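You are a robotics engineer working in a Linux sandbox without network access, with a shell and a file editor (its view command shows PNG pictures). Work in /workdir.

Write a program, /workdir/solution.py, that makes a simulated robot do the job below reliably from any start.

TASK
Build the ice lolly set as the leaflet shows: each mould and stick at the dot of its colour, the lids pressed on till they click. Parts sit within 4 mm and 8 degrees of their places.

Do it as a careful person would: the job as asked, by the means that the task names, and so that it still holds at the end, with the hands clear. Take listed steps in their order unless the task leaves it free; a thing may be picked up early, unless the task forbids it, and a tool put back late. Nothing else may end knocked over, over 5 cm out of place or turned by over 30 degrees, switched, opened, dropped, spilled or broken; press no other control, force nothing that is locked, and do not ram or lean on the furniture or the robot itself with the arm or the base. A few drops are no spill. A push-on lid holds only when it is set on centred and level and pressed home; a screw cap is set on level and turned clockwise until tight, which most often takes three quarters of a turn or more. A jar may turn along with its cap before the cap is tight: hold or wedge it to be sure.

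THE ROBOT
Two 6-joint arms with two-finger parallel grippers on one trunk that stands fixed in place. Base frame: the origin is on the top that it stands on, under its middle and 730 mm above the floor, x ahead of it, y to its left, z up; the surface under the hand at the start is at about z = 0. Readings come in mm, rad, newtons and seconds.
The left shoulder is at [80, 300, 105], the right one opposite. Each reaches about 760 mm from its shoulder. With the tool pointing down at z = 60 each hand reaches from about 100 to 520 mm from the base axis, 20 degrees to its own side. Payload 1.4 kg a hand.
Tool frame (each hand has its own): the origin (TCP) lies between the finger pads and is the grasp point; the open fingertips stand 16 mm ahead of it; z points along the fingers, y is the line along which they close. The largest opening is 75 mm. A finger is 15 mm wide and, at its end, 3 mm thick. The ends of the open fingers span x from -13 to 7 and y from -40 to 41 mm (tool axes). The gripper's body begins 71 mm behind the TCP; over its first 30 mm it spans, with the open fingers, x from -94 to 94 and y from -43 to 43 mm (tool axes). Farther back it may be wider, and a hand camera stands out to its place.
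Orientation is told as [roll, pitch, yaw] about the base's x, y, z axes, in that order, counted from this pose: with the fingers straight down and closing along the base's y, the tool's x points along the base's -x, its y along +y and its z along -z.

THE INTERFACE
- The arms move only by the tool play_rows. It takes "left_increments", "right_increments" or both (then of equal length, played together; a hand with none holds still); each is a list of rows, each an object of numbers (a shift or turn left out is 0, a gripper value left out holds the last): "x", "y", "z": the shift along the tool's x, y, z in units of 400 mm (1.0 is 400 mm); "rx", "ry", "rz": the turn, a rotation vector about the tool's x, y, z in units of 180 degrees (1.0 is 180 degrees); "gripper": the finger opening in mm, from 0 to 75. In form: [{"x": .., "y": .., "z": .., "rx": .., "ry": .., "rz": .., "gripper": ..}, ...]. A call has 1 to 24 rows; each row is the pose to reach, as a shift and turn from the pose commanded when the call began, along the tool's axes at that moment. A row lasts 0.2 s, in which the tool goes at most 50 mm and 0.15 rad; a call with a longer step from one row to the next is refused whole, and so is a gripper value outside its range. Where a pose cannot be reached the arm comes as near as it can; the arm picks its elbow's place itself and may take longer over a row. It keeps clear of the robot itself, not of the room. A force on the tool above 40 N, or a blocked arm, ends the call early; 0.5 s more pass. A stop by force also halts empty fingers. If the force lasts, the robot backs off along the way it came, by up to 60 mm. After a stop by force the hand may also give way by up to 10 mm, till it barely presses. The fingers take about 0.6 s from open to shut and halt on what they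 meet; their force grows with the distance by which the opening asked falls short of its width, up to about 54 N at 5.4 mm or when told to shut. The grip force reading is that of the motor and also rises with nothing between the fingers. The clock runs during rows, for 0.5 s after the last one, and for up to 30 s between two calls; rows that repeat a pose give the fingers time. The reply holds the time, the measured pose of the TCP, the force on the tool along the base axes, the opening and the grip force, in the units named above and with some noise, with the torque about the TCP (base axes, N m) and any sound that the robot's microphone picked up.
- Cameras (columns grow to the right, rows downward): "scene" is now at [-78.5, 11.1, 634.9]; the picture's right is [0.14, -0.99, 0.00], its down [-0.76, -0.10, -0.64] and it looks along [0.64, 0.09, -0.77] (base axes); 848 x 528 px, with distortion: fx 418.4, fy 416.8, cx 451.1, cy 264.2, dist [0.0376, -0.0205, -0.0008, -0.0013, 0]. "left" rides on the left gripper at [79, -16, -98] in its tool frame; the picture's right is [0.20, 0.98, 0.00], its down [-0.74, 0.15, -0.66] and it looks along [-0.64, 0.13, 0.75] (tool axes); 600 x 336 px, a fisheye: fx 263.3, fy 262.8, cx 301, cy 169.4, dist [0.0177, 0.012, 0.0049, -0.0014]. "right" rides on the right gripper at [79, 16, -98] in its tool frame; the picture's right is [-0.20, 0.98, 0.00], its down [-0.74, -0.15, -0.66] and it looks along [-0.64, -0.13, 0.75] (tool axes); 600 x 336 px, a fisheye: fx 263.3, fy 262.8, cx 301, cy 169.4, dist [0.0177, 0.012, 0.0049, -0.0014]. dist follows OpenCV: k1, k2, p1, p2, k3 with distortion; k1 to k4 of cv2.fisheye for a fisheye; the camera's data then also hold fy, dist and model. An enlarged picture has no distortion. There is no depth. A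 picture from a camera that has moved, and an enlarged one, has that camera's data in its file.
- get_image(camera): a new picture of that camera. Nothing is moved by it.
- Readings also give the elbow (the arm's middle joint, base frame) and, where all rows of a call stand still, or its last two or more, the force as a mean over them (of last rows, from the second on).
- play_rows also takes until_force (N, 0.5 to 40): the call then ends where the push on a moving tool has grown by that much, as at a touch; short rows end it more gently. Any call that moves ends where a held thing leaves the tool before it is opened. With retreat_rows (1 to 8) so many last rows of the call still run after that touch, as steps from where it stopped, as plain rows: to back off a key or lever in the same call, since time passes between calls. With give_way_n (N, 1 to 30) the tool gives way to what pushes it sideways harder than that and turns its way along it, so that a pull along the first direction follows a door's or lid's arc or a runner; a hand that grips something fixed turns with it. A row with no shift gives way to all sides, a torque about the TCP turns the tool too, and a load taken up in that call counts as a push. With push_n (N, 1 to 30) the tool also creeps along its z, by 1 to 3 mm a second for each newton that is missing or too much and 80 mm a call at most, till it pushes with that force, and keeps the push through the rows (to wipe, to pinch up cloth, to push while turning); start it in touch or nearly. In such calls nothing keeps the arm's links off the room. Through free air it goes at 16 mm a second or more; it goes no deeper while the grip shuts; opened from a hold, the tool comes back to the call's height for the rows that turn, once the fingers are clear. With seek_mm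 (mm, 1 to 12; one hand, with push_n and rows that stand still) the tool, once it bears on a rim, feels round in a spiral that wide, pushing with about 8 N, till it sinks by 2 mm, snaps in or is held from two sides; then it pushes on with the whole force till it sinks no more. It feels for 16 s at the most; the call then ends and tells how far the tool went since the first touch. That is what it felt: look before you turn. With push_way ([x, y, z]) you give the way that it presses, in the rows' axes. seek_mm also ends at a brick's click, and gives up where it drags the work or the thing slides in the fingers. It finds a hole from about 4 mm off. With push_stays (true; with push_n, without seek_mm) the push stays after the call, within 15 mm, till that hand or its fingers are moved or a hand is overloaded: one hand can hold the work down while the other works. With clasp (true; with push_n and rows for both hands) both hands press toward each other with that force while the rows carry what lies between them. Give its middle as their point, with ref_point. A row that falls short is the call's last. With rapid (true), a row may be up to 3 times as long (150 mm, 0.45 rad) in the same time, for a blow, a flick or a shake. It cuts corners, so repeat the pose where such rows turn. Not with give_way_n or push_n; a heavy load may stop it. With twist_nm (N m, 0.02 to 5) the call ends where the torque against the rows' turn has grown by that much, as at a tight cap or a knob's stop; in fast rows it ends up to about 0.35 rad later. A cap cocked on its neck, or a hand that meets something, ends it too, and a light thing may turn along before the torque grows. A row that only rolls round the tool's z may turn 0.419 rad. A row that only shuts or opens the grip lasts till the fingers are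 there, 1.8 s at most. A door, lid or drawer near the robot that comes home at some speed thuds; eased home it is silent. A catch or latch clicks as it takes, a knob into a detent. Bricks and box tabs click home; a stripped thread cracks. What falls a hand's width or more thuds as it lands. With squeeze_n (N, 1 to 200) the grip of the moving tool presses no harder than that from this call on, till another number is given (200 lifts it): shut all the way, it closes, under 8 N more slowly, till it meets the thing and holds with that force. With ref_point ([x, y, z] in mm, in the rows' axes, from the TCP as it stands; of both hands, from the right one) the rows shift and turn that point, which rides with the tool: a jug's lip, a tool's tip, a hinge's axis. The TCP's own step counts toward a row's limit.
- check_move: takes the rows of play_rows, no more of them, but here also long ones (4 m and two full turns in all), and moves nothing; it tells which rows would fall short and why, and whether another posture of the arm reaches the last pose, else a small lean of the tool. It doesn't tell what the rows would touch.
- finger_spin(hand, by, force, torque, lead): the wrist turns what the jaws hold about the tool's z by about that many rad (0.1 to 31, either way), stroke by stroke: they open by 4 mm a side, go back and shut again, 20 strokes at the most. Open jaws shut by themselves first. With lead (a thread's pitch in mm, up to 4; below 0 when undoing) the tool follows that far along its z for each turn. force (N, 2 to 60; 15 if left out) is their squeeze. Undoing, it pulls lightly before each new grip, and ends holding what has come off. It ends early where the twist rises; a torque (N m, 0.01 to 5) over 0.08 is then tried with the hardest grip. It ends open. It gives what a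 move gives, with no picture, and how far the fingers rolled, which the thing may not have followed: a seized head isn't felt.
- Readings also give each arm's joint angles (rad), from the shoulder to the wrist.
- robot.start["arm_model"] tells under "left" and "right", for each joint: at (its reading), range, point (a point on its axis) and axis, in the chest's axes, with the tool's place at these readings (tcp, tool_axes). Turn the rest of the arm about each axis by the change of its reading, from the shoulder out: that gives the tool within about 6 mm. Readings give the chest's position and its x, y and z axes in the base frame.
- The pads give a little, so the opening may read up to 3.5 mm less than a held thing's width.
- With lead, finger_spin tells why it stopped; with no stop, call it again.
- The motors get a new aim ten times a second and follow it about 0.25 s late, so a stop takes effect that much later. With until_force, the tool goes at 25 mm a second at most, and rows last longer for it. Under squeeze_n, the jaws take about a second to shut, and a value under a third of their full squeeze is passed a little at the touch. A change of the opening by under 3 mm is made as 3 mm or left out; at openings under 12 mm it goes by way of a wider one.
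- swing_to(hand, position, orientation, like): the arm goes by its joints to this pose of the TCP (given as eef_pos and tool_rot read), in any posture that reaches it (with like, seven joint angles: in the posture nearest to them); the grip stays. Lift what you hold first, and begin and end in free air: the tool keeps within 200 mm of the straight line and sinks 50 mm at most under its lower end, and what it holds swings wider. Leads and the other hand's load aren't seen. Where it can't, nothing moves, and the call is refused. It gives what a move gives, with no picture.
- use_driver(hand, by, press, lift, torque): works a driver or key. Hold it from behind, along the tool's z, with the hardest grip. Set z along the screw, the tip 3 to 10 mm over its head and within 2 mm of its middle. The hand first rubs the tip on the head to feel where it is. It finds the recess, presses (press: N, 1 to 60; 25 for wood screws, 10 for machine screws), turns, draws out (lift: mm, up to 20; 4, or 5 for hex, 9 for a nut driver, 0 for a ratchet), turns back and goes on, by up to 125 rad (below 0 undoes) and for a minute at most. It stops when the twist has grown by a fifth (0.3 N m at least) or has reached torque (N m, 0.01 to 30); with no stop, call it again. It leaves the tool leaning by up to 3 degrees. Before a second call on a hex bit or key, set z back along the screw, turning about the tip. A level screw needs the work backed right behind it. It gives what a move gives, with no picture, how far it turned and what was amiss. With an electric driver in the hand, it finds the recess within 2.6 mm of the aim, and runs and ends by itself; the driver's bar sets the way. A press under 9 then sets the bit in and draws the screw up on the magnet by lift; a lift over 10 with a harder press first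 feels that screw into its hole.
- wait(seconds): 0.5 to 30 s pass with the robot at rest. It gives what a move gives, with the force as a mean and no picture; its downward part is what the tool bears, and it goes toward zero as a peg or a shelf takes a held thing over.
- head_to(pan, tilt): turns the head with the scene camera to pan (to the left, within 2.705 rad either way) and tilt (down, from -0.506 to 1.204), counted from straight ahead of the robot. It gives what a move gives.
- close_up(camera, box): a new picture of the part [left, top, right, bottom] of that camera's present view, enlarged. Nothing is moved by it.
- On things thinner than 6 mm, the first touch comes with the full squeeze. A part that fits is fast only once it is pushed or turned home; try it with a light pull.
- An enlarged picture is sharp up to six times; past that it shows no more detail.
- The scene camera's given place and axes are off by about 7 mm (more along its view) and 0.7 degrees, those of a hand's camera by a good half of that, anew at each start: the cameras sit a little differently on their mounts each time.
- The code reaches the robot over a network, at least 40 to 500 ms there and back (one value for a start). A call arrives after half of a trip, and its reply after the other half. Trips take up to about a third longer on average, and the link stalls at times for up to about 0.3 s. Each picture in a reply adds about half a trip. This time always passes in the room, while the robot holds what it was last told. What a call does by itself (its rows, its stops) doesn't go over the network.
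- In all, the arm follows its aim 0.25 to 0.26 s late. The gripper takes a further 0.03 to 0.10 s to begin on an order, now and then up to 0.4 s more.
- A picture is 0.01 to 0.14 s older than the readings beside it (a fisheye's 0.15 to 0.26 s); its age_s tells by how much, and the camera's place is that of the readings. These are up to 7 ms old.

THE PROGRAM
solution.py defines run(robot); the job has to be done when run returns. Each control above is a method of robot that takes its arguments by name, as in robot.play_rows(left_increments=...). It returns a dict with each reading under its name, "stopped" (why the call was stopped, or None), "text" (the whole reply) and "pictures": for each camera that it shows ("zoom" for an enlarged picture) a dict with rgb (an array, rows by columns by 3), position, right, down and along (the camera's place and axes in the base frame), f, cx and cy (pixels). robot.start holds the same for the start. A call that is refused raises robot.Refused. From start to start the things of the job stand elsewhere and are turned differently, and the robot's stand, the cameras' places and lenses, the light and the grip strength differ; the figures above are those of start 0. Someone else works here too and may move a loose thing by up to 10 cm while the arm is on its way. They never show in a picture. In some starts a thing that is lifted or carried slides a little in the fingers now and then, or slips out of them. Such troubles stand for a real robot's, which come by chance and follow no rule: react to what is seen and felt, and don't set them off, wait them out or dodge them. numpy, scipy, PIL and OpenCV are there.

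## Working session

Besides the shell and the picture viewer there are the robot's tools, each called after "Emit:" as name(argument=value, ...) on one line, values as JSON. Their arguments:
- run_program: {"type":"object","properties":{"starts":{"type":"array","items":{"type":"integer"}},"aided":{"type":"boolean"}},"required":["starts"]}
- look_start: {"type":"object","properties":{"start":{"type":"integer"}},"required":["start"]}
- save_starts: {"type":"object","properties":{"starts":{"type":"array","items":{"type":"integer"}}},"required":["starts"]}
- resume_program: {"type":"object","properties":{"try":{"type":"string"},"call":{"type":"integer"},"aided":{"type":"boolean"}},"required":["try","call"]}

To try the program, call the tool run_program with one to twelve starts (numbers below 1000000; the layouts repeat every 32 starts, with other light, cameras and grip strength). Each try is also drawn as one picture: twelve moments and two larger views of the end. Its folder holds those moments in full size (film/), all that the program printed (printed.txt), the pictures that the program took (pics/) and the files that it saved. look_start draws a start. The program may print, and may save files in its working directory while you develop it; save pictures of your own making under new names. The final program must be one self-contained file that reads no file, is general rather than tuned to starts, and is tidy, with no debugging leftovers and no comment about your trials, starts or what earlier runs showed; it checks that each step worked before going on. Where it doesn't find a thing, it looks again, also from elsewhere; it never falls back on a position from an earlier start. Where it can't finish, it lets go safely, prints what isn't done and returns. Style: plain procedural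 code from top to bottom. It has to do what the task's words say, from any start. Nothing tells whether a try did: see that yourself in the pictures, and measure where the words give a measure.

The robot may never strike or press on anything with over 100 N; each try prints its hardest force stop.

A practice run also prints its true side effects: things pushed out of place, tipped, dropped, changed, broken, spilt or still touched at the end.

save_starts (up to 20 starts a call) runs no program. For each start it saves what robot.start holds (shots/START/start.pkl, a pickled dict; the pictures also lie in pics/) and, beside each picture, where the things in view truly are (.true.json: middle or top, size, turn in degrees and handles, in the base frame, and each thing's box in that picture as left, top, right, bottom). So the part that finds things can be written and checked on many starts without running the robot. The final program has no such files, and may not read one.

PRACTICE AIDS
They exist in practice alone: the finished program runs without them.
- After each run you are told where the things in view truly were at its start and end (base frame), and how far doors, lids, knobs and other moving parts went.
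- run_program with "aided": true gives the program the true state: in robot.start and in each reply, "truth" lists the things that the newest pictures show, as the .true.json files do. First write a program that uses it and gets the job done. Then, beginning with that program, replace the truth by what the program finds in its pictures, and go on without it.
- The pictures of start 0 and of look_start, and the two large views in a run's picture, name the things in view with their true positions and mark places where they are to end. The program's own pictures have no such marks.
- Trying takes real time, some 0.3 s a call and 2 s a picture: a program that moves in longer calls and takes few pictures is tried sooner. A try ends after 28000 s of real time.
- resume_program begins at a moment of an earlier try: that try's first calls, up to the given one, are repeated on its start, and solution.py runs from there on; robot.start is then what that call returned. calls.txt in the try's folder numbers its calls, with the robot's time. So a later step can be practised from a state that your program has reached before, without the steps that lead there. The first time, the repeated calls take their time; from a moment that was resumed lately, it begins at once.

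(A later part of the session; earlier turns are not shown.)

Emit:
run_program(starts=[84,85,86,87,88,89,90,91,92,93,94,95])

```text
start 84: the program ran to its end; ended at 1169 s after 1068 calls; force stops 0; side effects: none; picture: runs/048_start84/film.png
truly, at the start (base frame, mm): lolly stand base middle [403.0, -2.0, 13.0], turned -106.0 degrees; end frame middle [399.0, -338.0, 43.0], turned -7.0 degrees; end frame middle [463.0, -346.0, 43.0], turned -7.0 degrees; mould deck middle [381.0, -239.0, 24.0], turned -7.0 degrees; lolly mould middle [384.0, 453.0, 38.0], turned 158.0 degrees; lolly stick middle [443.0, 294.0, 58.0], turned 0.0 degrees; lolly mould middle [462.0, 441.0, 38.0], turned 103.0 degrees; lolly stick middle [337.0, 294.0, 58.0], turned 0.0 degrees; lolly mould middle [336.0, 368.0, 47.0], turned 0.0 degrees; lolly stick middle [499.0, 294.0, 58.0], turned 0.0 degrees; lolly mould middle [444.0, 368.0, 47.0], turned 0.0 degrees; lolly stick middle [391.0, 294.0, 58.0], turned 0.0 degrees; lolly mould middle [316.0, 442.0, 38.0], turned 154.0 degrees; lolly stick middle [283.0, 294.0, 58.0], turned 0.0 degrees; lolly filler middle [640.0, -291.0, 32.0], turned -64.0 degrees; drip lid middle [336.0, 216.0, 17.0], turned 0.0 degrees
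truly, at the end (base frame, mm): lolly stand base middle [403.0, -2.0, 13.0], turned -106.0 degrees; end frame middle [439.0, 125.0, 46.0], turned 74.0 degrees; end frame middle [367.0, -129.0, 46.0], turned 74.0 degrees; mould deck middle [403.0, -3.0, 65.0], turned -106.0 degrees; lolly mould middle [431.0, 94.0, 50.0], turned 74.0 degrees; lolly stick middle [431.0, 93.0, 85.0], turned 73.0 degrees; lolly mould middle [420.0, 55.0, 50.0], turned 74.0 degrees; lolly stick middle [420.0, 55.0, 85.0], turned 74.0 degrees; lolly mould middle [409.0, 16.0, 50.0], turned -106.0 degrees; lolly stick middle [409.0, 15.0, 85.0], turned -105.0 degrees; lolly mould middle [398.0, -23.0, 50.0], turned -106.0 degrees; lolly stick middle [398.0, -23.0, 85.0], turned -105.0 degrees; lolly mould middle [387.0, -61.0, 50.0], turned -106.0 degrees; lolly stick middle [387.0, -61.0, 85.0], turned -106.0 degrees; lolly filler middle [376.0, -101.0, 66.0], turned -14.0 degrees; drip lid middle [398.0, -23.0, 89.0], turned 74.0 degrees
Trying again: the left arm was stopped: stopped in row 6 (left hand): the arm was blocked; the commanded pose is now the measured one
Trying again: the left arm was stopped: stopped in row 24 (left hand): the arm was blocked; the commanded pose is now the measured one
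Trying again: the white lid does not go in
Trying again: the red stick does not go into the holder
The set is built.
seated 19 calls 1068 real 1262

start 85: the program ran to its end; ended at 928 s after 775 calls; force stops 0; side effects: none; picture: runs/048_start85/film.png
truly, at the start (base frame, mm): lolly stand base middle [381.0, 44.0, 13.0], turned -88.0 degrees; end frame middle [405.0, -292.0, 43.0], turned 6.0 degrees; end frame middle [469.0, -285.0, 43.0], turned 6.0 degrees; mould deck middle [365.0, -199.0, 24.0], turned 6.0 degrees; lolly mould middle [392.0, 483.0, 38.0], turned -17.0 degrees; lolly stick middle [443.0, 344.0, 58.0], turned 0.0 degrees; lolly mould middle [584.0, 427.0, 11.0], turned 163.0 degrees; lolly stick middle [337.0, 344.0, 58.0], turned 0.0 degrees; lolly mould middle [326.0, 486.0, 38.0], turned 145.0 degrees; lolly stick middle [499.0, 344.0, 58.0], turned 0.0 degrees; lolly mould middle [444.0, 418.0, 47.0], turned 0.0 degrees; lolly stick middle [391.0, 344.0, 58.0], turned 0.0 degrees; lolly mould middle [257.0, 440.0, 47.0], turned -14.0 degrees; lolly stick middle [283.0, 344.0, 58.0], turned 0.0 degrees; lolly filler middle [493.0, 9.0, 32.0], turned -143.0 degrees; drip lid middle [336.0, 266.0, 17.0], turned 0.0 degrees
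truly, at the end (base frame, mm): lolly stand base middle [381.0, 44.0, 13.0], turned -88.0 degrees; end frame middle [376.0, 176.0, 46.0], turned 92.0 degrees; end frame middle [385.0, -87.0, 46.0], turned 92.0 degrees; mould deck middle [380.0, 44.0, 65.0], turned -88.0 degrees; lolly mould middle [377.0, 144.0, 50.0], turned -88.0 degrees; lolly stick middle [377.0, 144.0, 85.0], turned -88.0 degrees; lolly mould middle [378.0, 104.0, 50.0], turned 92.0 degrees; lolly stick middle [377.0, 103.0, 85.0], turned -88.0 degrees; lolly mould middle [379.0, 64.0, 50.0], turned 92.0 degrees; lolly stick middle [380.0, 64.0, 85.0], turned -87.0 degrees; lolly mould middle [381.0, 24.0, 50.0], turned -88.0 degrees; lolly stick middle [381.0, 24.0, 85.0], turned -88.0 degrees; lolly mould middle [382.0, -16.0, 50.0], turned -88.0 degrees; lolly stick middle [382.0, -16.0, 85.0], turned -87.0 degrees; lolly filler middle [384.0, -58.0, 66.0], turned -144.0 degrees; drip lid middle [381.0, 24.0, 89.0], turned -88.0 degrees
The set is built.
seated 19 calls 775 real 938

start 86: the program ran to its end; ended at 965 s after 853 calls; force stops 0; side effects: none; picture: runs/048_start86/film.png
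truly, at the start (base frame, mm): lolly stand base middle [324.0, 38.0, 13.0], turned -93.0 degrees; end frame middle [370.0, -266.0, 43.0], turned 0.0 degrees; end frame middle [435.0, -266.0, 43.0], turned 0.0 degrees; mould deck middle [340.0, -170.0, 24.0], turned 0.0 degrees; lolly mould middle [328.0, 503.0, 38.0], turned -70.0 degrees; lolly stick middle [396.0, 354.0, 58.0], turned 2.0 degrees; lolly mould middle [525.0, 448.0, 38.0], turned 67.0 degrees; lolly stick middle [289.0, 351.0, 58.0], turned 2.0 degrees; lolly mould middle [287.0, 425.0, 47.0], turned 2.0 degrees; lolly stick middle [451.0, 356.0, 58.0], turned 2.0 degrees; lolly mould middle [405.0, 481.0, 38.0], turned 121.0 degrees; lolly stick middle [343.0, 353.0, 58.0], turned 2.0 degrees; lolly mould middle [247.0, 514.0, 38.0], turned 48.0 degrees; lolly stick middle [235.0, 350.0, 58.0], turned 2.0 degrees; lolly filler middle [357.0, -371.0, 32.0], turned -102.0 degrees; drip lid middle [291.0, 273.0, 17.0], turned 2.0 degrees
truly, at the end (base frame, mm): lolly stand base middle [324.0, 38.0, 13.0], turned -93.0 degrees; end frame middle [330.0, 170.0, 46.0], turned 87.0 degrees; end frame middle [319.0, -94.0, 46.0], turned 87.0 degrees; mould deck middle [325.0, 37.0, 65.0], turned -93.0 degrees; lolly mould middle [329.0, 137.0, 50.0], turned 87.0 degrees; lolly stick middle [330.0, 136.0, 85.0], turned -91.0 degrees; lolly mould middle [328.0, 97.0, 50.0], turned 87.0 degrees; lolly stick middle [328.0, 97.0, 85.0], turned -92.0 degrees; lolly mould middle [326.0, 57.0, 50.0], turned -92.0 degrees; lolly stick middle [326.0, 57.0, 85.0], turned -92.0 degrees; lolly mould middle [324.0, 17.0, 50.0], turned 88.0 degrees; lolly stick middle [324.0, 17.0, 85.0], turned -91.0 degrees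; lolly mould middle [323.0, -23.0, 50.0], turned -92.0 degrees; lolly stick middle [323.0, -23.0, 85.0], turned -92.0 degrees; lolly filler middle [321.0, -64.0, 66.0], turned 62.0 degrees; drip lid middle [323.0, -23.0, 89.0], turned -93.0 degrees
The set is built.
seated 19 calls 853 real 1021

start 87: the program ran to its end; ended at 869 s after 817 calls; force stops 0; side effects: none; picture: runs/048_start87/film.png
truly, at the start (base frame, mm): lolly stand base middle [405.0, -13.0, 13.0], turned -89.0 degrees; end frame middle [420.0, -316.0, 43.0], turned 0.0 degrees; end frame middle [485.0, -316.0, 43.0], turned 0.0 degrees; mould deck middle [390.0, -220.0, 24.0], turned 0.0 degrees; lolly mould middle [395.0, 427.0, 38.0], turned -32.0 degrees; lolly stick middle [444.0, 294.0, 58.0], turned 0.0 degrees; lolly mould middle [565.0, 359.0, 11.0], turned -155.0 degrees; lolly stick middle [335.0, 294.0, 58.0], turned 0.0 degrees; lolly mould middle [332.0, 438.0, 38.0], turned 73.0 degrees; lolly stick middle [498.0, 294.0, 58.0], turned 0.0 degrees; lolly mould middle [462.0, 440.0, 38.0], turned -160.0 degrees; lolly stick middle [390.0, 294.0, 58.0], turned 0.0 degrees; lolly mould middle [190.0, 381.0, 38.0], turned -102.0 degrees; lolly stick middle [282.0, 294.0, 58.0], turned 0.0 degrees; lolly filler middle [291.0, -392.0, 32.0], turned -46.0 degrees; drip lid middle [339.0, 190.0, 17.0], turned -14.0 degrees
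truly, at the end (base frame, mm): lolly stand base middle [405.0, -13.0, 13.0], turned -89.0 degrees; end frame middle [403.0, 119.0, 46.0], turned 91.0 degrees; end frame middle [407.0, -145.0, 46.0], turned 91.0 degrees; mould deck middle [405.0, -13.0, 65.0], turned -89.0 degrees; lolly mould middle [403.0, 86.0, 50.0], turned -89.0 degrees; lolly stick middle [404.0, 87.0, 85.0], turned -88.0 degrees; lolly mould middle [404.0, 47.0, 50.0], turned 91.0 degrees; lolly stick middle [405.0, 47.0, 85.0], turned -89.0 degrees; lolly mould middle [405.0, 6.0, 50.0], turned -89.0 degrees; lolly stick middle [405.0, 6.0, 85.0], turned -89.0 degrees; lolly mould middle [405.0, -34.0, 50.0], turned 91.0 degrees; lolly stick middle [406.0, -34.0, 85.0], turned -90.0 degrees; lolly mould middle [406.0, -73.0, 50.0], turned 91.0 degrees; lolly stick middle [406.0, -73.0, 85.0], turned -90.0 degrees; lolly filler middle [405.0, -115.0, 66.0], turned 124.0 degrees; drip lid middle [405.0, -34.0, 89.0], turned -90.0 degrees
Trying again: the orange mould is not where it was
The set is built.
seated 19 calls 817 real 938

start 88: the program ran to its end; ended at 1024 s after 808 calls; force stops 0; side effects: none; picture: runs/048_start88/film.png
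truly, at the start (base frame, mm): lolly stand base middle [373.0, 10.0, 13.0], turned -91.0 degrees; end frame middle [385.0, -340.0, 43.0], turned -3.0 degrees; end frame middle [450.0, -343.0, 43.0], turned -3.0 degrees; mould deck middle [361.0, -242.0, 24.0], turned -3.0 degrees; lolly mould middle [390.0, 368.0, 47.0], turned 0.0 degrees; lolly stick middle [443.0, 294.0, 58.0], turned 0.0 degrees; lolly mould middle [498.0, 368.0, 47.0], turned 0.0 degrees; lolly stick middle [337.0, 294.0, 58.0], turned 0.0 degrees; lolly mould middle [336.0, 368.0, 47.0], turned 0.0 degrees; lolly stick middle [499.0, 294.0, 58.0], turned 0.0 degrees; lolly mould middle [444.0, 368.0, 47.0], turned 0.0 degrees; lolly stick middle [391.0, 294.0, 58.0], turned 0.0 degrees; lolly mould middle [233.0, 371.0, 38.0], turned 8.0 degrees; lolly stick middle [283.0, 294.0, 58.0], turned 0.0 degrees; lolly filler middle [481.0, -122.0, 32.0], turned -15.0 degrees; drip lid middle [322.0, 249.0, 17.0], turned -84.0 degrees
truly, at the end (base frame, mm): lolly stand base middle [373.0, 10.0, 13.0], turned -91.0 degrees; end frame middle [376.0, 142.0, 46.0], turned 89.0 degrees; end frame middle [371.0, -122.0, 46.0], turned 89.0 degrees; mould deck middle [374.0, 9.0, 65.0], turned -91.0 degrees; lolly mould middle [377.0, 109.0, 50.0], turned -91.0 degrees; lolly stick middle [377.0, 109.0, 85.0], turned -91.0 degrees; lolly mould middle [376.0, 69.0, 50.0], turned -91.0 degrees; lolly stick middle [376.0, 69.0, 85.0], turned -90.0 degrees; lolly mould middle [375.0, 29.0, 50.0], turned -91.0 degrees; lolly stick middle [375.0, 29.0, 85.0], turned -90.0 degrees; lolly mould middle [374.0, -11.0, 50.0], turned -91.0 degrees; lolly stick middle [374.0, -11.0, 85.0], turned -90.0 degrees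; lolly mould middle [373.0, -51.0, 50.0], turned -91.0 degrees; lolly stick middle [373.0, -51.0, 85.0], turned -89.0 degrees; lolly filler middle [373.0, -93.0, 66.0], turned 69.0 degrees; drip lid middle [374.0, -11.0, 89.0], turned -91.0 degrees
Trying again: the white lid is not where it was
Trying again: the purple stick is not in its place
The set is built.
seated 19 calls 808 real 989

start 89: the program ran to its end; ended at 1296 s after 889 calls; force stops 0; side effects: none; picture: runs/048_start89/film.png
truly, at the start (base frame, mm): lolly stand base middle [409.0, 3.0, 13.0], turned -109.0 degrees; end frame middle [405.0, -312.0, 43.0], turned 2.0 degrees; end frame middle [470.0, -309.0, 43.0], turned 2.0 degrees; mould deck middle [371.0, -217.0, 24.0], turned 2.0 degrees; lolly mould middle [369.0, 441.0, 38.0], turned 109.0 degrees; lolly stick middle [443.0, 294.0, 58.0], turned 0.0 degrees; lolly mould middle [552.0, 319.0, 38.0], turned -69.0 degrees; lolly stick middle [337.0, 294.0, 58.0], turned 0.0 degrees; lolly mould middle [336.0, 368.0, 47.0], turned 0.0 degrees; lolly stick middle [499.0, 294.0, 58.0], turned 0.0 degrees; lolly mould middle [444.0, 368.0, 47.0], turned 0.0 degrees; lolly stick middle [391.0, 294.0, 58.0], turned 0.0 degrees; lolly mould middle [241.0, 429.0, 38.0], turned -111.0 degrees; lolly stick middle [283.0, 294.0, 58.0], turned 0.0 degrees; lolly filler middle [581.0, -353.0, 32.0], turned 124.0 degrees; drip lid middle [336.0, 216.0, 17.0], turned 0.0 degrees
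truly, at the end (base frame, mm): lolly stand base middle [409.0, 3.0, 13.0], turned -109.0 degrees; end frame middle [453.0, 128.0, 46.0], turned 71.0 degrees; end frame middle [365.0, -121.0, 46.0], turned 71.0 degrees; mould deck middle [410.0, 3.0, 65.0], turned -109.0 degrees; lolly mould middle [443.0, 97.0, 50.0], turned 71.0 degrees; lolly stick middle [443.0, 97.0, 85.0], turned 71.0 degrees; lolly mould middle [430.0, 60.0, 50.0], turned -109.0 degrees; lolly stick middle [430.0, 60.0, 85.0], turned 71.0 degrees; lolly mould middle [416.0, 22.0, 50.0], turned -109.0 degrees; lolly stick middle [417.0, 22.0, 85.0], turned 71.0 degrees; lolly mould middle [403.0, -16.0, 50.0], turned -109.0 degrees; lolly stick middle [403.0, -16.0, 85.0], turned 71.0 degrees; lolly mould middle [390.0, -54.0, 50.0], turned 71.0 degrees; lolly stick middle [390.0, -54.0, 85.0], turned -109.0 degrees; lolly filler middle [377.0, -93.0, 66.0], turned 176.0 degrees; drip lid middle [403.0, -16.0, 89.0], turned 70.0 degrees
Trying again: the purple stick does not go into the holder
The set is built.
seated 19 calls 889 real 1322

start 90: the program ran to its end; ended at 996 s after 768 calls; force stops 0; side effects: none; picture: runs/048_start90/film.png
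truly, at the start (base frame, mm): lolly stand base middle [374.0, -13.0, 13.0], turned -92.0 degrees; end frame middle [416.0, -346.0, 43.0], turned 8.0 degrees; end frame middle [480.0, -337.0, 43.0], turned 8.0 degrees; mould deck middle [372.0, -256.0, 24.0], turned 8.0 degrees; lolly mould middle [405.0, 420.0, 38.0], turned -11.0 degrees; lolly stick middle [443.0, 294.0, 58.0], turned 0.0 degrees; lolly mould middle [547.0, 371.0, 38.0], turned -32.0 degrees; lolly stick middle [337.0, 294.0, 58.0], turned 0.0 degrees; lolly mould middle [311.0, 365.0, 47.0], turned 172.0 degrees; lolly stick middle [499.0, 294.0, 58.0], turned 0.0 degrees; lolly mould middle [464.0, 460.0, 38.0], turned -32.0 degrees; lolly stick middle [391.0, 294.0, 58.0], turned 0.0 degrees; lolly mould middle [239.0, 377.0, 38.0], turned -24.0 degrees; lolly stick middle [283.0, 294.0, 58.0], turned 0.0 degrees; lolly filler middle [469.0, -65.0, 32.0], turned 128.0 degrees; drip lid middle [336.0, 226.0, 17.0], turned 3.0 degrees
truly, at the end (base frame, mm): lolly stand base middle [374.0, -13.0, 13.0], turned -92.0 degrees; end frame middle [380.0, 119.0, 46.0], turned 88.0 degrees; end frame middle [369.0, -145.0, 46.0], turned 88.0 degrees; mould deck middle [375.0, -13.0, 65.0], turned -92.0 degrees; lolly mould middle [379.0, 87.0, 50.0], turned -92.0 degrees; lolly stick middle [379.0, 87.0, 85.0], turned -92.0 degrees; lolly mould middle [377.0, 47.0, 50.0], turned -92.0 degrees; lolly stick middle [378.0, 48.0, 85.0], turned -92.0 degrees; lolly mould middle [376.0, 7.0, 50.0], turned 88.0 degrees; lolly stick middle [376.0, 7.0, 85.0], turned -93.0 degrees; lolly mould middle [374.0, -33.0, 50.0], turned -92.0 degrees; lolly stick middle [374.0, -33.0, 85.0], turned -91.0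 degrees; lolly mould middle [373.0, -73.0, 50.0], turned -92.0 degrees; lolly stick middle [373.0, -73.0, 85.0], turned -92.0 degrees; lolly filler middle [371.0, -114.0, 66.0], turned 121.0 degrees; drip lid middle [379.0, 87.0, 89.0], turned 88.0 degrees
The set is built.
seated 19 calls 768 real 951

start 91: the program ran to its end; ended at 1212 s after 1416 calls; force stops 0; side effects: none; picture: runs/048_start91/film.png
truly, at the start (base frame, mm): lolly stand base middle [408.0, -6.0, 13.0], turned -81.0 degrees; end frame middle [420.0, -316.0, 43.0], turned 0.0 degrees; end frame middle [485.0, -316.0, 43.0], turned 0.0 degrees; mould deck middle [390.0, -220.0, 24.0], turned 0.0 degrees; lolly mould middle [390.0, 368.0, 47.0], turned 0.0 degrees; lolly stick middle [443.0, 294.0, 58.0], turned 0.0 degrees; lolly mould middle [576.0, 372.0, 38.0], turned -56.0 degrees; lolly stick middle [337.0, 294.0, 58.0], turned 0.0 degrees; lolly mould middle [333.0, 445.0, 11.0], turned -35.0 degrees; lolly stick middle [499.0, 294.0, 58.0], turned 0.0 degrees; lolly mould middle [444.0, 368.0, 47.0], turned 0.0 degrees; lolly stick middle [391.0, 294.0, 58.0], turned 0.0 degrees; lolly mould middle [271.0, 473.0, 38.0], turned -32.0 degrees; lolly stick middle [283.0, 294.0, 58.0], turned 0.0 degrees; lolly filler middle [292.0, -381.0, 32.0], turned -162.0 degrees; drip lid middle [336.0, 204.0, 17.0], turned -146.0 degrees
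truly, at the end (base frame, mm): lolly stand base middle [408.0, -6.0, 13.0], turned -81.0 degrees; end frame middle [429.0, -136.0, 46.0], turned -81.0 degrees; end frame middle [388.0, 124.0, 46.0], turned 99.0 degrees; mould deck middle [408.0, -7.0, 65.0], turned -81.0 degrees; lolly mould middle [393.0, 92.0, 50.0], turned -81.0 degrees; lolly stick middle [393.0, 91.0, 85.0], turned -81.0 degrees; lolly mould middle [399.0, 52.0, 50.0], turned -81.0 degrees; lolly stick middle [399.0, 52.0, 85.0], turned -81.0 degrees; lolly mould middle [405.0, 13.0, 50.0], turned 99.0 degrees; lolly stick middle [406.0, 13.0, 85.0], turned -81.0 degrees; lolly mould middle [411.0, -27.0, 50.0], turned -81.0 degrees; lolly stick middle [411.0, -27.0, 85.0], turned -81.0 degrees; lolly mould middle [417.0, -66.0, 50.0], turned -81.0 degrees; lolly stick middle [418.0, -66.0, 85.0], turned -81.0 degrees; lolly filler middle [425.0, -107.0, 66.0], turned 15.0 degrees; drip lid middle [417.0, -66.0, 89.0], turned 99.0 degrees
Trying again: the white lid does not show in the fingers
Trying again: the white lid does not show in the fingers
Trying again: the white lid does not show in the fingers
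The set is built.
seated 19 calls 1416 real 1313

start 92: the program ran to its end; ended at 945 s after 796 calls; force stops 0; side effects: none; picture: runs/048_start92/film.png
truly, at the start (base frame, mm): lolly stand base middle [377.0, 7.0, 13.0], turned -100.0 degrees; end frame middle [391.0, -313.0, 43.0], turned -2.0 degrees; end frame middle [456.0, -315.0, 43.0], turned -2.0 degrees; mould deck middle [364.0, -216.0, 24.0], turned -2.0 degrees; lolly mould middle [426.0, 460.0, 38.0], turned 42.0 degrees; lolly stick middle [445.0, 294.0, 58.0], turned 0.0 degrees; lolly mould middle [544.0, 326.0, 38.0], turned 137.0 degrees; lolly stick middle [337.0, 294.0, 58.0], turned 0.0 degrees; lolly mould middle [341.0, 460.0, 38.0], turned 17.0 degrees; lolly stick middle [499.0, 294.0, 58.0], turned 0.0 degrees; lolly mould middle [467.0, 393.0, 47.0], turned -143.0 degrees; lolly stick middle [391.0, 294.0, 58.0], turned 0.0 degrees; lolly mould middle [289.0, 429.0, 38.0], turned -84.0 degrees; lolly stick middle [283.0, 294.0, 58.0], turned 0.0 degrees; lolly filler middle [308.0, -341.0, 41.0], turned 48.0 degrees; drip lid middle [311.0, 242.0, 17.0], turned 34.0 degrees
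truly, at the end (base frame, mm): lolly stand base middle [377.0, 7.0, 13.0], turned -100.0 degrees; end frame middle [400.0, 137.0, 46.0], turned 80.0 degrees; end frame middle [355.0, -123.0, 46.0], turned 80.0 degrees; mould deck middle [378.0, 7.0, 65.0], turned -100.0 degrees; lolly mould middle [395.0, 105.0, 50.0], turned -100.0 degrees; lolly stick middle [396.0, 104.0, 85.0], turned -99.0 degrees; lolly mould middle [389.0, 65.0, 50.0], turned 80.0 degrees; lolly stick middle [389.0, 66.0, 85.0], turned -99.0 degrees; lolly mould middle [382.0, 26.0, 50.0], turned -100.0 degrees; lolly stick middle [382.0, 26.0, 85.0], turned -99.0 degrees; lolly mould middle [375.0, -13.0, 50.0], turned 80.0 degrees; lolly stick middle [375.0, -13.0, 85.0], turned -99.0 degrees; lolly mould middle [368.0, -53.0, 50.0], turned 80.0 degrees; lolly stick middle [368.0, -53.0, 85.0], turned -100.0 degrees; lolly filler middle [361.0, -94.0, 66.0], turned -153.0 degrees; drip lid middle [375.0, -13.0, 89.0], turned -100.0 degrees
Trying again: the left arm was stopped: stopped in row 5 (left hand): the arm was blocked; the commanded pose is now the measured one
The set is built.
seated 19 calls 796 real 981

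start 93: the program ran to its end; ended at 1118 s after 991 calls; force stops 0; side effects: none; picture: runs/048_start93/film.png
truly, at the start (base frame, mm): lolly stand base middle [410.0, -22.0, 13.0], turned -91.0 degrees; end frame middle [378.0, -349.0, 43.0], turned -9.0 degrees; end frame middle [442.0, -359.0, 43.0], turned -9.0 degrees; mould deck middle [363.0, -249.0, 24.0], turned -9.0 degrees; lolly mould middle [377.0, 447.0, 38.0], turned -177.0 degrees; lolly stick middle [443.0, 294.0, 58.0], turned 0.0 degrees; lolly mould middle [517.0, 439.0, 38.0], turned -1.0 degrees; lolly stick middle [337.0, 294.0, 58.0], turned 0.0 degrees; lolly mould middle [336.0, 368.0, 47.0], turned 0.0 degrees; lolly stick middle [499.0, 294.0, 58.0], turned 0.0 degrees; lolly mould middle [439.0, 443.0, 38.0], turned 7.0 degrees; lolly stick middle [391.0, 294.0, 58.0], turned 0.0 degrees; lolly mould middle [226.0, 342.0, 38.0], turned -93.0 degrees; lolly stick middle [283.0, 294.0, 58.0], turned 0.0 degrees; lolly filler middle [595.0, -293.0, 32.0], turned -173.0 degrees; drip lid middle [336.0, 216.0, 17.0], turned 0.0 degrees
truly, at the end (base frame, mm): lolly stand base middle [410.0, -22.0, 13.0], turned -91.0 degrees; end frame middle [411.0, 110.0, 46.0], turned 89.0 degrees; end frame middle [407.0, -154.0, 46.0], turned 89.0 degrees; mould deck middle [409.0, -22.0, 65.0], turned -91.0 degrees; lolly mould middle [410.0, 79.0, 50.0], turned 89.0 degrees; lolly stick middle [410.0, 79.0, 85.0], turned -90.0 degrees; lolly mould middle [410.0, 39.0, 50.0], turned -91.0 degrees; lolly stick middle [409.0, 39.0, 85.0], turned -90.0 degrees; lolly mould middle [409.0, -1.0, 50.0], turned -91.0 degrees; lolly stick middle [409.0, -1.0, 85.0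], turned -91.0 degrees; lolly mould middle [408.0, -41.0, 50.0], turned -91.0 degrees; lolly stick middle [408.0, -41.0, 85.0], turned -92.0 degrees; lolly mould middle [408.0, -81.0, 50.0], turned 89.0 degrees; lolly stick middle [408.0, -81.0, 85.0], turned -90.0 degrees; lolly filler middle [408.0, -123.0, 66.0], turned -103.0 degrees; drip lid middle [408.0, -41.0, 89.0], turned -91.0 degrees
Trying again: the white lid is not where it was
Trying again: the white lid does not go in
The set is built.
seated 19 calls 991 real 1158

start 94: the program ran to its end; ended at 888 s after 874 calls; force stops 0; side effects: none; picture: runs/048_start94/film.png
truly, at the start (base frame, mm): lolly stand base middle [400.0, -5.0, 13.0], turned -94.0 degrees; end frame middle [401.0, -316.0, 43.0], turned 5.0 degrees; end frame middle [466.0, -311.0, 43.0], turned 5.0 degrees; mould deck middle [363.0, -223.0, 24.0], turned 5.0 degrees; lolly mould middle [390.0, 368.0, 47.0], turned 0.0 degrees; lolly stick middle [443.0, 294.0, 58.0], turned 0.0 degrees; lolly mould middle [600.0, 349.0, 11.0], turned 6.0 degrees; lolly stick middle [337.0, 294.0, 58.0], turned 0.0 degrees; lolly mould middle [344.0, 438.0, 38.0], turned 133.0 degrees; lolly stick middle [499.0, 294.0, 58.0], turned 0.0 degrees; lolly mould middle [472.0, 423.0, 38.0], turned -110.0 degrees; lolly stick middle [391.0, 294.0, 58.0], turned 0.0 degrees; lolly mould middle [194.0, 401.0, 19.0], turned -80.0 degrees; lolly stick middle [283.0, 294.0, 58.0], turned 0.0 degrees; lolly filler middle [262.0, -310.0, 41.0], turned 146.0 degrees; drip lid middle [336.0, 195.0, 17.0], turned -97.0 degrees
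truly, at the end (base frame, mm): lolly stand base middle [400.0, -5.0, 13.0], turned -94.0 degrees; end frame middle [391.0, -136.0, 46.0], turned 86.0 degrees; end frame middle [408.0, 127.0, 46.0], turned 86.0 degrees; mould deck middle [399.0, -4.0, 65.0], turned -94.0 degrees; lolly mould middle [405.0, 96.0, 50.0], turned -94.0 degrees; lolly stick middle [405.0, 96.0, 85.0], turned -93.0 degrees; lolly mould middle [403.0, 55.0, 50.0], turned -94.0 degrees; lolly stick middle [403.0, 55.0, 85.0], turned -93.0 degrees; lolly mould middle [400.0, 16.0, 50.0], turned 86.0 degrees; lolly stick middle [400.0, 16.0, 85.0], turned -93.0 degrees; lolly mould middle [397.0, -24.0, 50.0], turned -94.0 degrees; lolly stick middle [397.0, -24.0, 85.0], turned -93.0 degrees; lolly mould middle [395.0, -64.0, 50.0], turned -94.0 degrees; lolly stick middle [395.0, -64.0, 85.0], turned -92.0 degrees; lolly filler middle [392.0, -107.0, 66.0], turned 153.0 degrees; drip lid middle [400.0, 16.0, 89.0], turned 86.0 degrees
The set is built.
seated 19 calls 874 real 970

start 95: the program ran to its end; ended at 904 s after 875 calls; force stops 0; side effects: none; picture: runs/048_start95/film.png
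truly, at the start (base frame, mm): lolly stand base middle [325.0, 51.0, 13.0], turned -82.0 degrees; end frame middle [370.0, -266.0, 43.0], turned 0.0 degrees; end frame middle [435.0, -266.0, 43.0], turned 0.0 degrees; mould deck middle [340.0, -170.0, 24.0], turned 0.0 degrees; lolly mould middle [314.0, 474.0, 38.0], turned -62.0 degrees; lolly stick middle [393.0, 344.0, 58.0], turned 0.0 degrees; lolly mould middle [428.0, 487.0, 38.0], turned -103.0 degrees; lolly stick middle [287.0, 344.0, 58.0], turned 0.0 degrees; lolly mould middle [286.0, 418.0, 47.0], turned 0.0 degrees; lolly stick middle [449.0, 344.0, 58.0], turned 0.0 degrees; lolly mould middle [394.0, 418.0, 47.0], turned 0.0 degrees; lolly stick middle [341.0, 344.0, 58.0], turned 0.0 degrees; lolly mould middle [214.0, 502.0, 38.0], turned -154.0 degrees; lolly stick middle [233.0, 344.0, 58.0], turned 0.0 degrees; lolly filler middle [476.0, -362.0, 32.0], turned 115.0 degrees; drip lid middle [285.0, 239.0, 17.0], turned -95.0 degrees
truly, at the end (base frame, mm): lolly stand base middle [325.0, 51.0, 13.0], turned -82.0 degrees; end frame middle [307.0, 182.0, 46.0], turned 98.0 degrees; end frame middle [343.0, -80.0, 46.0], turned 98.0 degrees; mould deck middle [325.0, 52.0, 65.0], turned -82.0 degrees; lolly mould middle [312.0, 150.0, 50.0], turned -82.0 degrees; lolly stick middle [312.0, 150.0, 85.0], turned -82.0 degrees; lolly mould middle [317.0, 111.0, 50.0], turned 98.0 degrees; lolly stick middle [317.0, 111.0, 85.0], turned -82.0 degrees; lolly mould middle [323.0, 71.0, 50.0], turned -82.0 degrees; lolly stick middle [323.0, 71.0, 85.0], turned -83.0 degrees; lolly mould middle [328.0, 32.0, 50.0], turned -82.0 degrees; lolly stick middle [329.0, 31.0, 85.0], turned -82.0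 degrees; lolly mould middle [334.0, -8.0, 50.0], turned 98.0 degrees; lolly stick middle [334.0, -8.0, 85.0], turned -81.0 degrees; lolly filler middle [340.0, -49.0, 66.0], turned -162.0 degrees; drip lid middle [334.0, -8.0, 89.0], turned 98.0 degrees
Trying again: the left arm was stopped: stopped in row 12 (left hand): the held thing left the tool; the commanded pose is now the measured one
Trying again: the white lid is not where it was
The set is built.
seated 19 calls 875 real 997
```

```bash
cd /workdir; for s in 84 85 86 87 88 89 90 91 92 93 94 95; do echo $s $(grep -c -i "snap" runs/048_start$s/log.txt) $(grep -c -i "snap" runs/048_start$s/calls.txt); done; ls runs/048_start84; cat dev/inc.sh; head -5 runs/048_start84/calls.txt | cut -c1-200
```

```text
84 5 0
85 5 0
86 5 0
87 5 0
88 5 0
89 5 0
90 5 0
91 5 0
92 5 0
93 5 0
94 5 0
95 5 0
calls.txt
dbg
film
film.png
job_1028.pkl
job_1064.pkl
job_123.pkl
job_155.pkl
job_188.pkl
job_226.pkl
job_268.pkl
job_306.pkl
job_343.pkl
job_376.pkl
job_517.pkl
job_557.pkl
job_606.pkl
job_670.pkl
job_707.pkl
job_738.pkl
job_771.pkl
job_799.pkl
job_834.pkl
job_86.pkl
job_893.pkl
job_926.pkl
job_960.pkl
job_995.pkl
log.txt
looks.pkl
pics
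printed.txt
solution.py
#!/bin/bash
# incidents of a run with context
for d in /workdir/runs/$1*; do echo "=== $d"; grep -B${2:-3} -A${3:-1} "Trying again\|Giving up\|not yet clear\|Traceback" $d/log.txt | cut -c1-${4:-230}; done
1 1.1 s head_to
2 3.5 s play_rows
3 5.8 s play_rows
4 6.9 s head_to
5 7.0 s get_image
```

View /workdir/runs/048_start84/film.png

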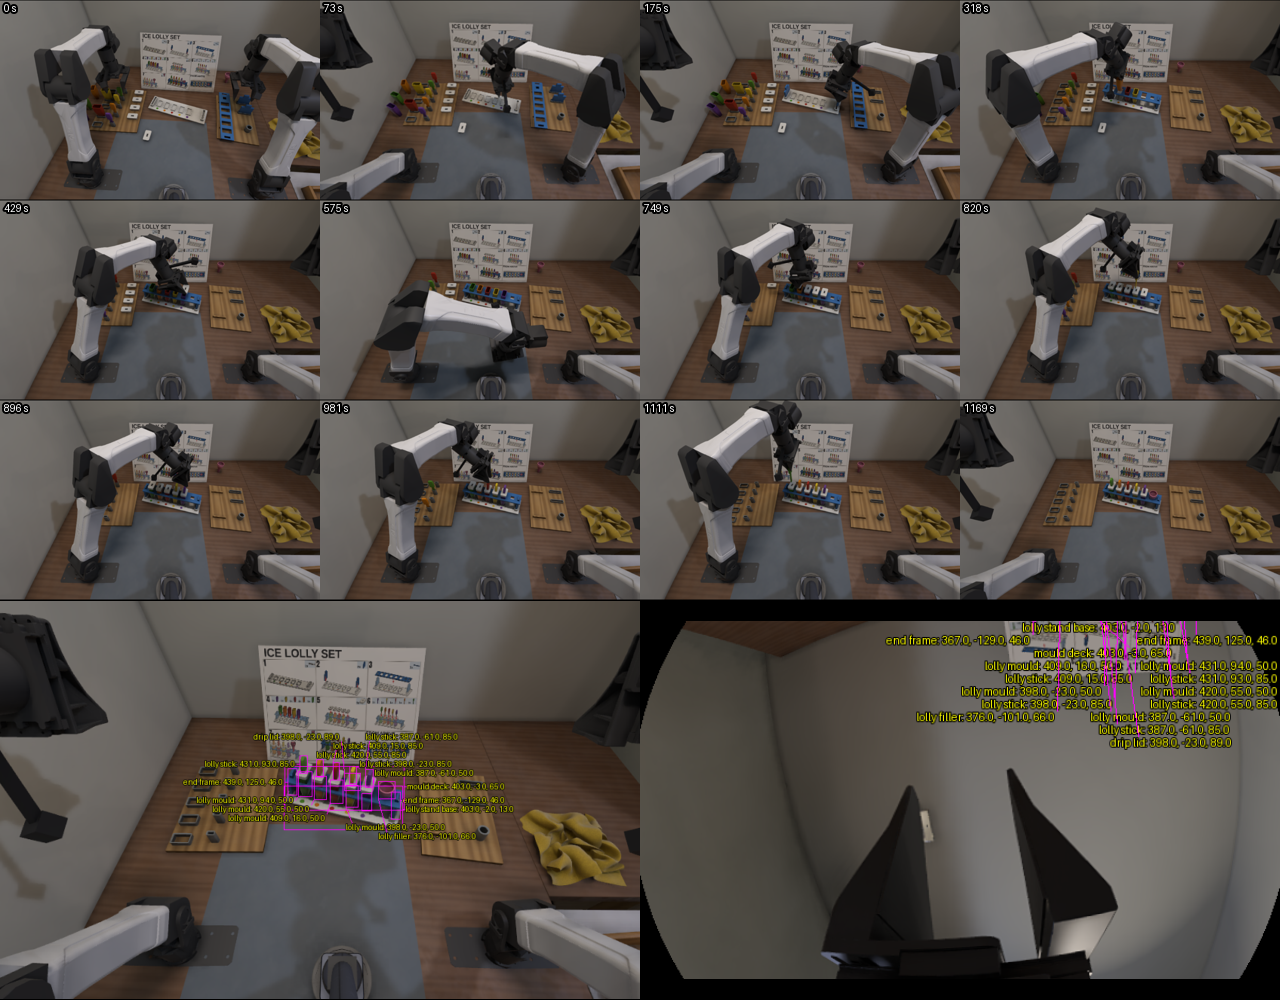

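```bash
cd /workdir; dev/inc.sh 048_start84 14 2 200
```

```text
=== /workdir/runs/048_start84
[399 431s 456r]   look aim hand [ 1.1 -1.1  0.4  0.1 -0.   0. ] | [-0.1  0.   0.1  0.2  0.1  0.1] [ 0.  -0.2  0.   0.  -0.   0. ] | lid 0.59/165 base 0.39/607 deck 0.96/867 mould 0.79/71 mould 0.72/10
[400 433s 457r]     settle (0.6, 7) x 1 z 111.1 left [ 0.5 -0.2 -0.4] 0.1deg F [ 2.6 -1.2  1. ]
[403 437s 461r]     press 8 moved [-0.5  0.3  0.1] high 4.0 clicks 0
[406 438s 464r]   look aim hand [ 1.  -0.8 -0.5 -0.1 -0.   0.1] | [ 0.   0.  -0.1  0.1  0.   0. ] [ 0. -0.  0.  0.  0.  0.] | lid 0.52/172 base 0.39/579 deck 0.97/919 mould 0.85/93 mould 0.81/143
[408 438s 466r]   look see_held hand [ 1.9 -0.7  0.8 -0.1  0.1 -0. ] | [-0.4 -0.1  0.4  0.1  0.4  0.1] | lid 0.71/158
[409 442s 469r]     settle (2, 2) x 1 z 123.5 left [-0.5 -0.6  0.3] 0.3deg F [ 3.2 -1.   0.7]
[412 444s 471r]     settle (1.2, 3) x 3 z 114.5 left [-0.9  0.1 -0.3] 0.2deg F [ 1.4  1.1 -1.5]
[414 444s 474r]   look aim hand [-0.1 -0.3 -0.1 -0.  -0.1  0.1] | [ 0.2  0.1 -0.3  0.1 -0.3  0. ] [ 0.   0.1  0.   0.  -0.   0. ] | lid 0.55/179 base 0.39/601 deck 0.96/805 mould 0.87/71 mould 0.72/11
[415 445s 474r]     settle (0.6, 7) x 1 z 111.1 left [-0.1 -0.1 -1.2] 0.4deg F [-4.6  2.9 -1.5]
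[418 450s 478r]     press 8 moved [-0.8 -0.1 -0.2] high 2.3 clicks 0
[420 456s 484r]     press 22 moved [-0.3 -0.2 -0.6] high 1.7 clicks 0
[422 464s 493r]     press 31 moved [-0.1 -0.9 -0.6] high 1.2 clicks 0
[424 471s 500r]    TEXT ['stopped in row 6 (left hand): the arm was blocked; the commanded pose is now the measured one']
[424 471s 500r] FAILED white lid [383.6 -74.7  87.7] yaw -107.6 tilt 2.1 m 0.55/179 off [ 6.2 -2.8 -0.8]
[424 471s 500r] PRINT Trying again: the left arm was stopped: stopped in row 6 (left hand): the arm was blocked; the commanded pose is now the measured one
[428 474s 504r]   look see_held hand [ 2.1 -2.1  0.9 -0.  -0.  -0. ] | [-3.2  0.2  1.9  0.3  6.4 -0.3] | lid 0.53/158
[429 477s 507r]     route left 18 gaps 24 21 21 [-0.7  0.7  1.   1.4 -0.2  2. ]
[432 479s 511r]   stand [-0.2 -0.7  0.   0.  -0.  -0.3] 0.20
[434 479s 513r]   look aim hand [ 0.2 -0.6 -1.3  0.4 -0.   0.2] | [ 0.2 -0.  -0.4 -0.1  0.6  0.1] [ 0.1 -0.   0.   0.  -0.   0.4] | lid 0.89/177 base 0.39/626 deck 0.96/909 mould 0.75/98 mould 0.80/13
[435 481s 514r]     settle (2, 2) x 1 z 119.7 left [-0.5 -1.2  2.2] 0.4deg F [ 6.5 -4.3  2.4]
[437 482s 515r]     settle (1.2, 3) x 2 z 110.7 left [ 0.2 -0.3 -1.1] 0.3deg F [-5.   4.4 -2.2]
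[439 482s 517r]   look aim hand [ 0.2 -0.3 -3.4  0.2  0.2  0.1] | [-0.1 -0.   0.  -0.1  0.1 -0. ] [ 0.1  0.1  0.   0.  -0.   0.1] | lid 0.60/176 base 0.42/649 deck 0.94/897 mould 0.75/83 mould 0.78/10
[446 488s 521r]     settle (0.6, 7) x 7 z 107.8 left [ 1.4 -1.   3.9] 0.5deg F [ 1.3 -0.4 -0.4]
[449 492s 524r]     press 8 moved [ 0.2  0.8 -0.7] high 1.0 clicks 0
[451 498s 530r]     press 22 moved [ 3.3 -0.2 -1.2] high -0.3 clicks 0
[453 506s 537r]     press 31 moved [ 0.  -0.3 -0.4] high -0.7 clicks 0
[454 512s 543r]    TEXT ['stopped in row 24 (left hand): the arm was blocked; the commanded pose is now the measured one']
[454 512s 543r] FAILED white lid [390.8 -75.2  89.2] yaw -107.4 tilt 2.4 m 0.60/176 off [4.7 4.6 0.7]
[454 512s 543r] PRINT Trying again: the left arm was stopped: stopped in row 24 (left hand): the arm was blocked; the commanded pose is now the measured one
[458 514s 549r]   look see_held hand [ 2.9 -1.1  1.   0.  -0.1  0. ] | [ 0.6 -0.1 -0.9  1.5  0.5  0.9] | lid 0.95/148
[459 516s 549r]     route left 3 gaps 23 23 24 [-0.7  0.7  0.9  1.4 -0.2  2. ]
--
[480 531s 567r]     press 8 moved [-0.1  0.5 -0.4] high 4.6 clicks 0
[483 532s 571r]   look aim hand [ 1.8 -1.   0.1 -0.1  0.1 -0.1] | [ 0.2 -0.1 -0.4  0.1  0.  -0. ] [ 0.1 -0.3  0.  -0.  -0.  -0.1] | lid 0.90/152 base 0.38/627 deck 0.92/897 mould 0.76/120 mould 0.76/1
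[484 534s 571r]     settle (2, 2) x 1 z 119.3 left [-1.4 -0.3  1.3] 0.2deg F [ 4.1 -2.   0.9]
[485 534s 572r]     settle (1.2, 3) x 1 z 110.3 left [-0.7 -0.7 -0.3] 0.2deg F [ 2.8 -1.9  0.7]
[487 534s 575r]   look aim hand [ 1.6 -0.9 -0.2  0.2 -0.1  0.1] | [-0.  -0.   0.  -0.1  0.  -0.1] [ 0.   0.1  0.   0.  -0.  -0. ] | lid 0.82/160 base 0.38/664 deck 0.93/881 mould 0.77/93 mould 0.74/12
[488 536s 576r]     settle (0.6, 7) x 1 z 107.3 left [-0.6  0.  -0.4] 0.2deg F [ 4.2 -2.4  1.8]
[491 540s 578r]     press 8 moved [ 0.3  0.4 -0.5] high 4.7 clicks 0
[494 542s 581r]   look aim hand [ 1.7 -1.1  0.8 -0.2 -0.  -0. ] | [ 0.1 -0.  -0.1  0.1  0.   0.1] [-0.  -0.3  0.  -0.  -0.  -0. ] | lid 0.88/150 base 0.35/643 deck 0.95/896 mould 0.85/110 mould 0.78/1
[496 544s 582r]     settle (2, 2) x 2 z 119.2 left [-0.6 -0.9 -3.5] 0.1deg F [0.7 0.  0.1]
[497 545s 583r]     settle (1.2, 3) x 1 z 110.2 left [-0.6 -1.   0.9] 0.3deg F [ 7.8 -5.7  2.7]
[499 545s 588r]   look aim hand [ 0.5 -1.1  0.1  0.1  0.1  0.2] | [-0.4  0.1  0.7 -0.5 -0.1 -0.2] [-0.   0.   0.   0.  -0.   0.1] | lid 0.75/165 base 0.37/677 deck 0.97/845 mould 0.70/85 mould 0.77/10
[500 546s 588r]     settle (0.6, 7) x 1 z 108.0 left [-0.5 -0.3  0.5] 0.3deg F [ 4.  -3.   1.6]
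[503 550s 593r]     press 8 moved [ 0.4  1.3 -0.5] high 4.3 clicks 0
[504 552s 594r] FAILED white lid [388.8 -70.8 112.7] yaw -106.1 tilt 0.1 m 0.75/165 off [ 1.   2.  24.1]
[504 552s 594r] PRINT Trying again: the white lid does not go in
[507 553s 597r]   look see_held hand [ 1.1 -0.6 -0.2  0.  -0.   0. ] | [ 0.5 -0.1 -0.9  1.   0.5  0.6] | lid 0.96/165
[507 553s 604r]     route left 119 gaps 20 20 31 [-1.5  0.3  1.7  1.1  0.2 -1.5]
--
[840 905s 984r]   look come_to hand [ 1.6 -0.3  0.1 -0.4 -0.2 -0. ] | [-0.1  0.2 -0.   0.1  0.  -0. ] | stick 0.85/292
[841 906s 984r]     settle (1.5, 3) x 1 z 115.2 left [-1.2 -0.6 -1.5] 0.3deg F [2.5 0.3 1.5]
[842 908s 985r]     settle (1.1, 4) x 1 z 91.2 left [ 0.4 -0.4  1.2] 0.2deg F [-0.7  0.3 -0.3]
[843 909s 986r]     fingers 0 45 -> 22.4 39.2
[846 911s 989r]   look see_held hand [ 0.   1.  -0.4 -0.  -0.2  0. ] | [-1.5  1.5  4.1  0.5  0.4 -0.6] | stick 0.91/306
[846 911s 990r]     route left 27 gaps 7 7 20 [-0.1 -0.1  1.9  0.9  0.   0. ]
[848 916s 993r]     settle (1.2, 3) x 1 z 141.9 left [-0.   0.7 -1.4] 0.2deg F [ 3.5 -2.4  1.7]
[850 916s 995r]   look put_in_holder hand [ 0.6 -0.5 -0.4 -0.2 -0.4  0.3] | [ 2.  -0.6 -5.2 -0.  -0.2  0.2] [-0.1  0.  -0.   0.  -0.   0. ] | stick 0.95/266 stick tray 0.98/1315 stick 0.91/233 stick 0
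[851 917s 995r]     settle (1.2, 3) x 1 z 129.2 left [ 0.2  0.5 -0.9] 0.6deg F [ 0.2 -0.2  2. ]
[853 917s 997r]   look put_in_holder hand [-0.   0.7 -0.8 -0.1  0.1 -0.2] | [-0.  -0.3 -0.  -0.1 -0.2  0.1] [-0.1 -0.2 -0.   0.   0.   0. ] | stick 0.95/265 stick tray 0.98/1183 stick 0.86/223 stick 0
[860 923s 1001r]     settle (0.9, 7) x 7 z 126.1 left [ 0.9 -0.1 -0.1] 0.1deg F [-1.7  0.6 -0.8]
[862 925s 1002r]     settle (1.2, 2) x 2 z 108.6 left [-17.7   0.5 -14.8] 3.6deg F [1.4 0.  8.7]
[864 927s 1004r]     press 4 moved [ 0.8 -0.   1.3] high -36.3 clicks 5
[866 930s 1006r]     press 8 moved [-0.3  0.1 -0.2] high -36.5 clicks 5
[867 932s 1007r] PRINT Trying again: the red stick does not go into the holder
[870 933s 1013r]   look see_held hand [-0.3  0.4 -1.3  0.  -0.3 -0. ] | [-1.6  0.5  1.9 -0.4 10.5  0.5] | stick 0.97/307
[870 933s 1014r]     route left 12 gaps 18 18 19 [-0.  -0.2  2.1  0.7  0.   0. ]
```

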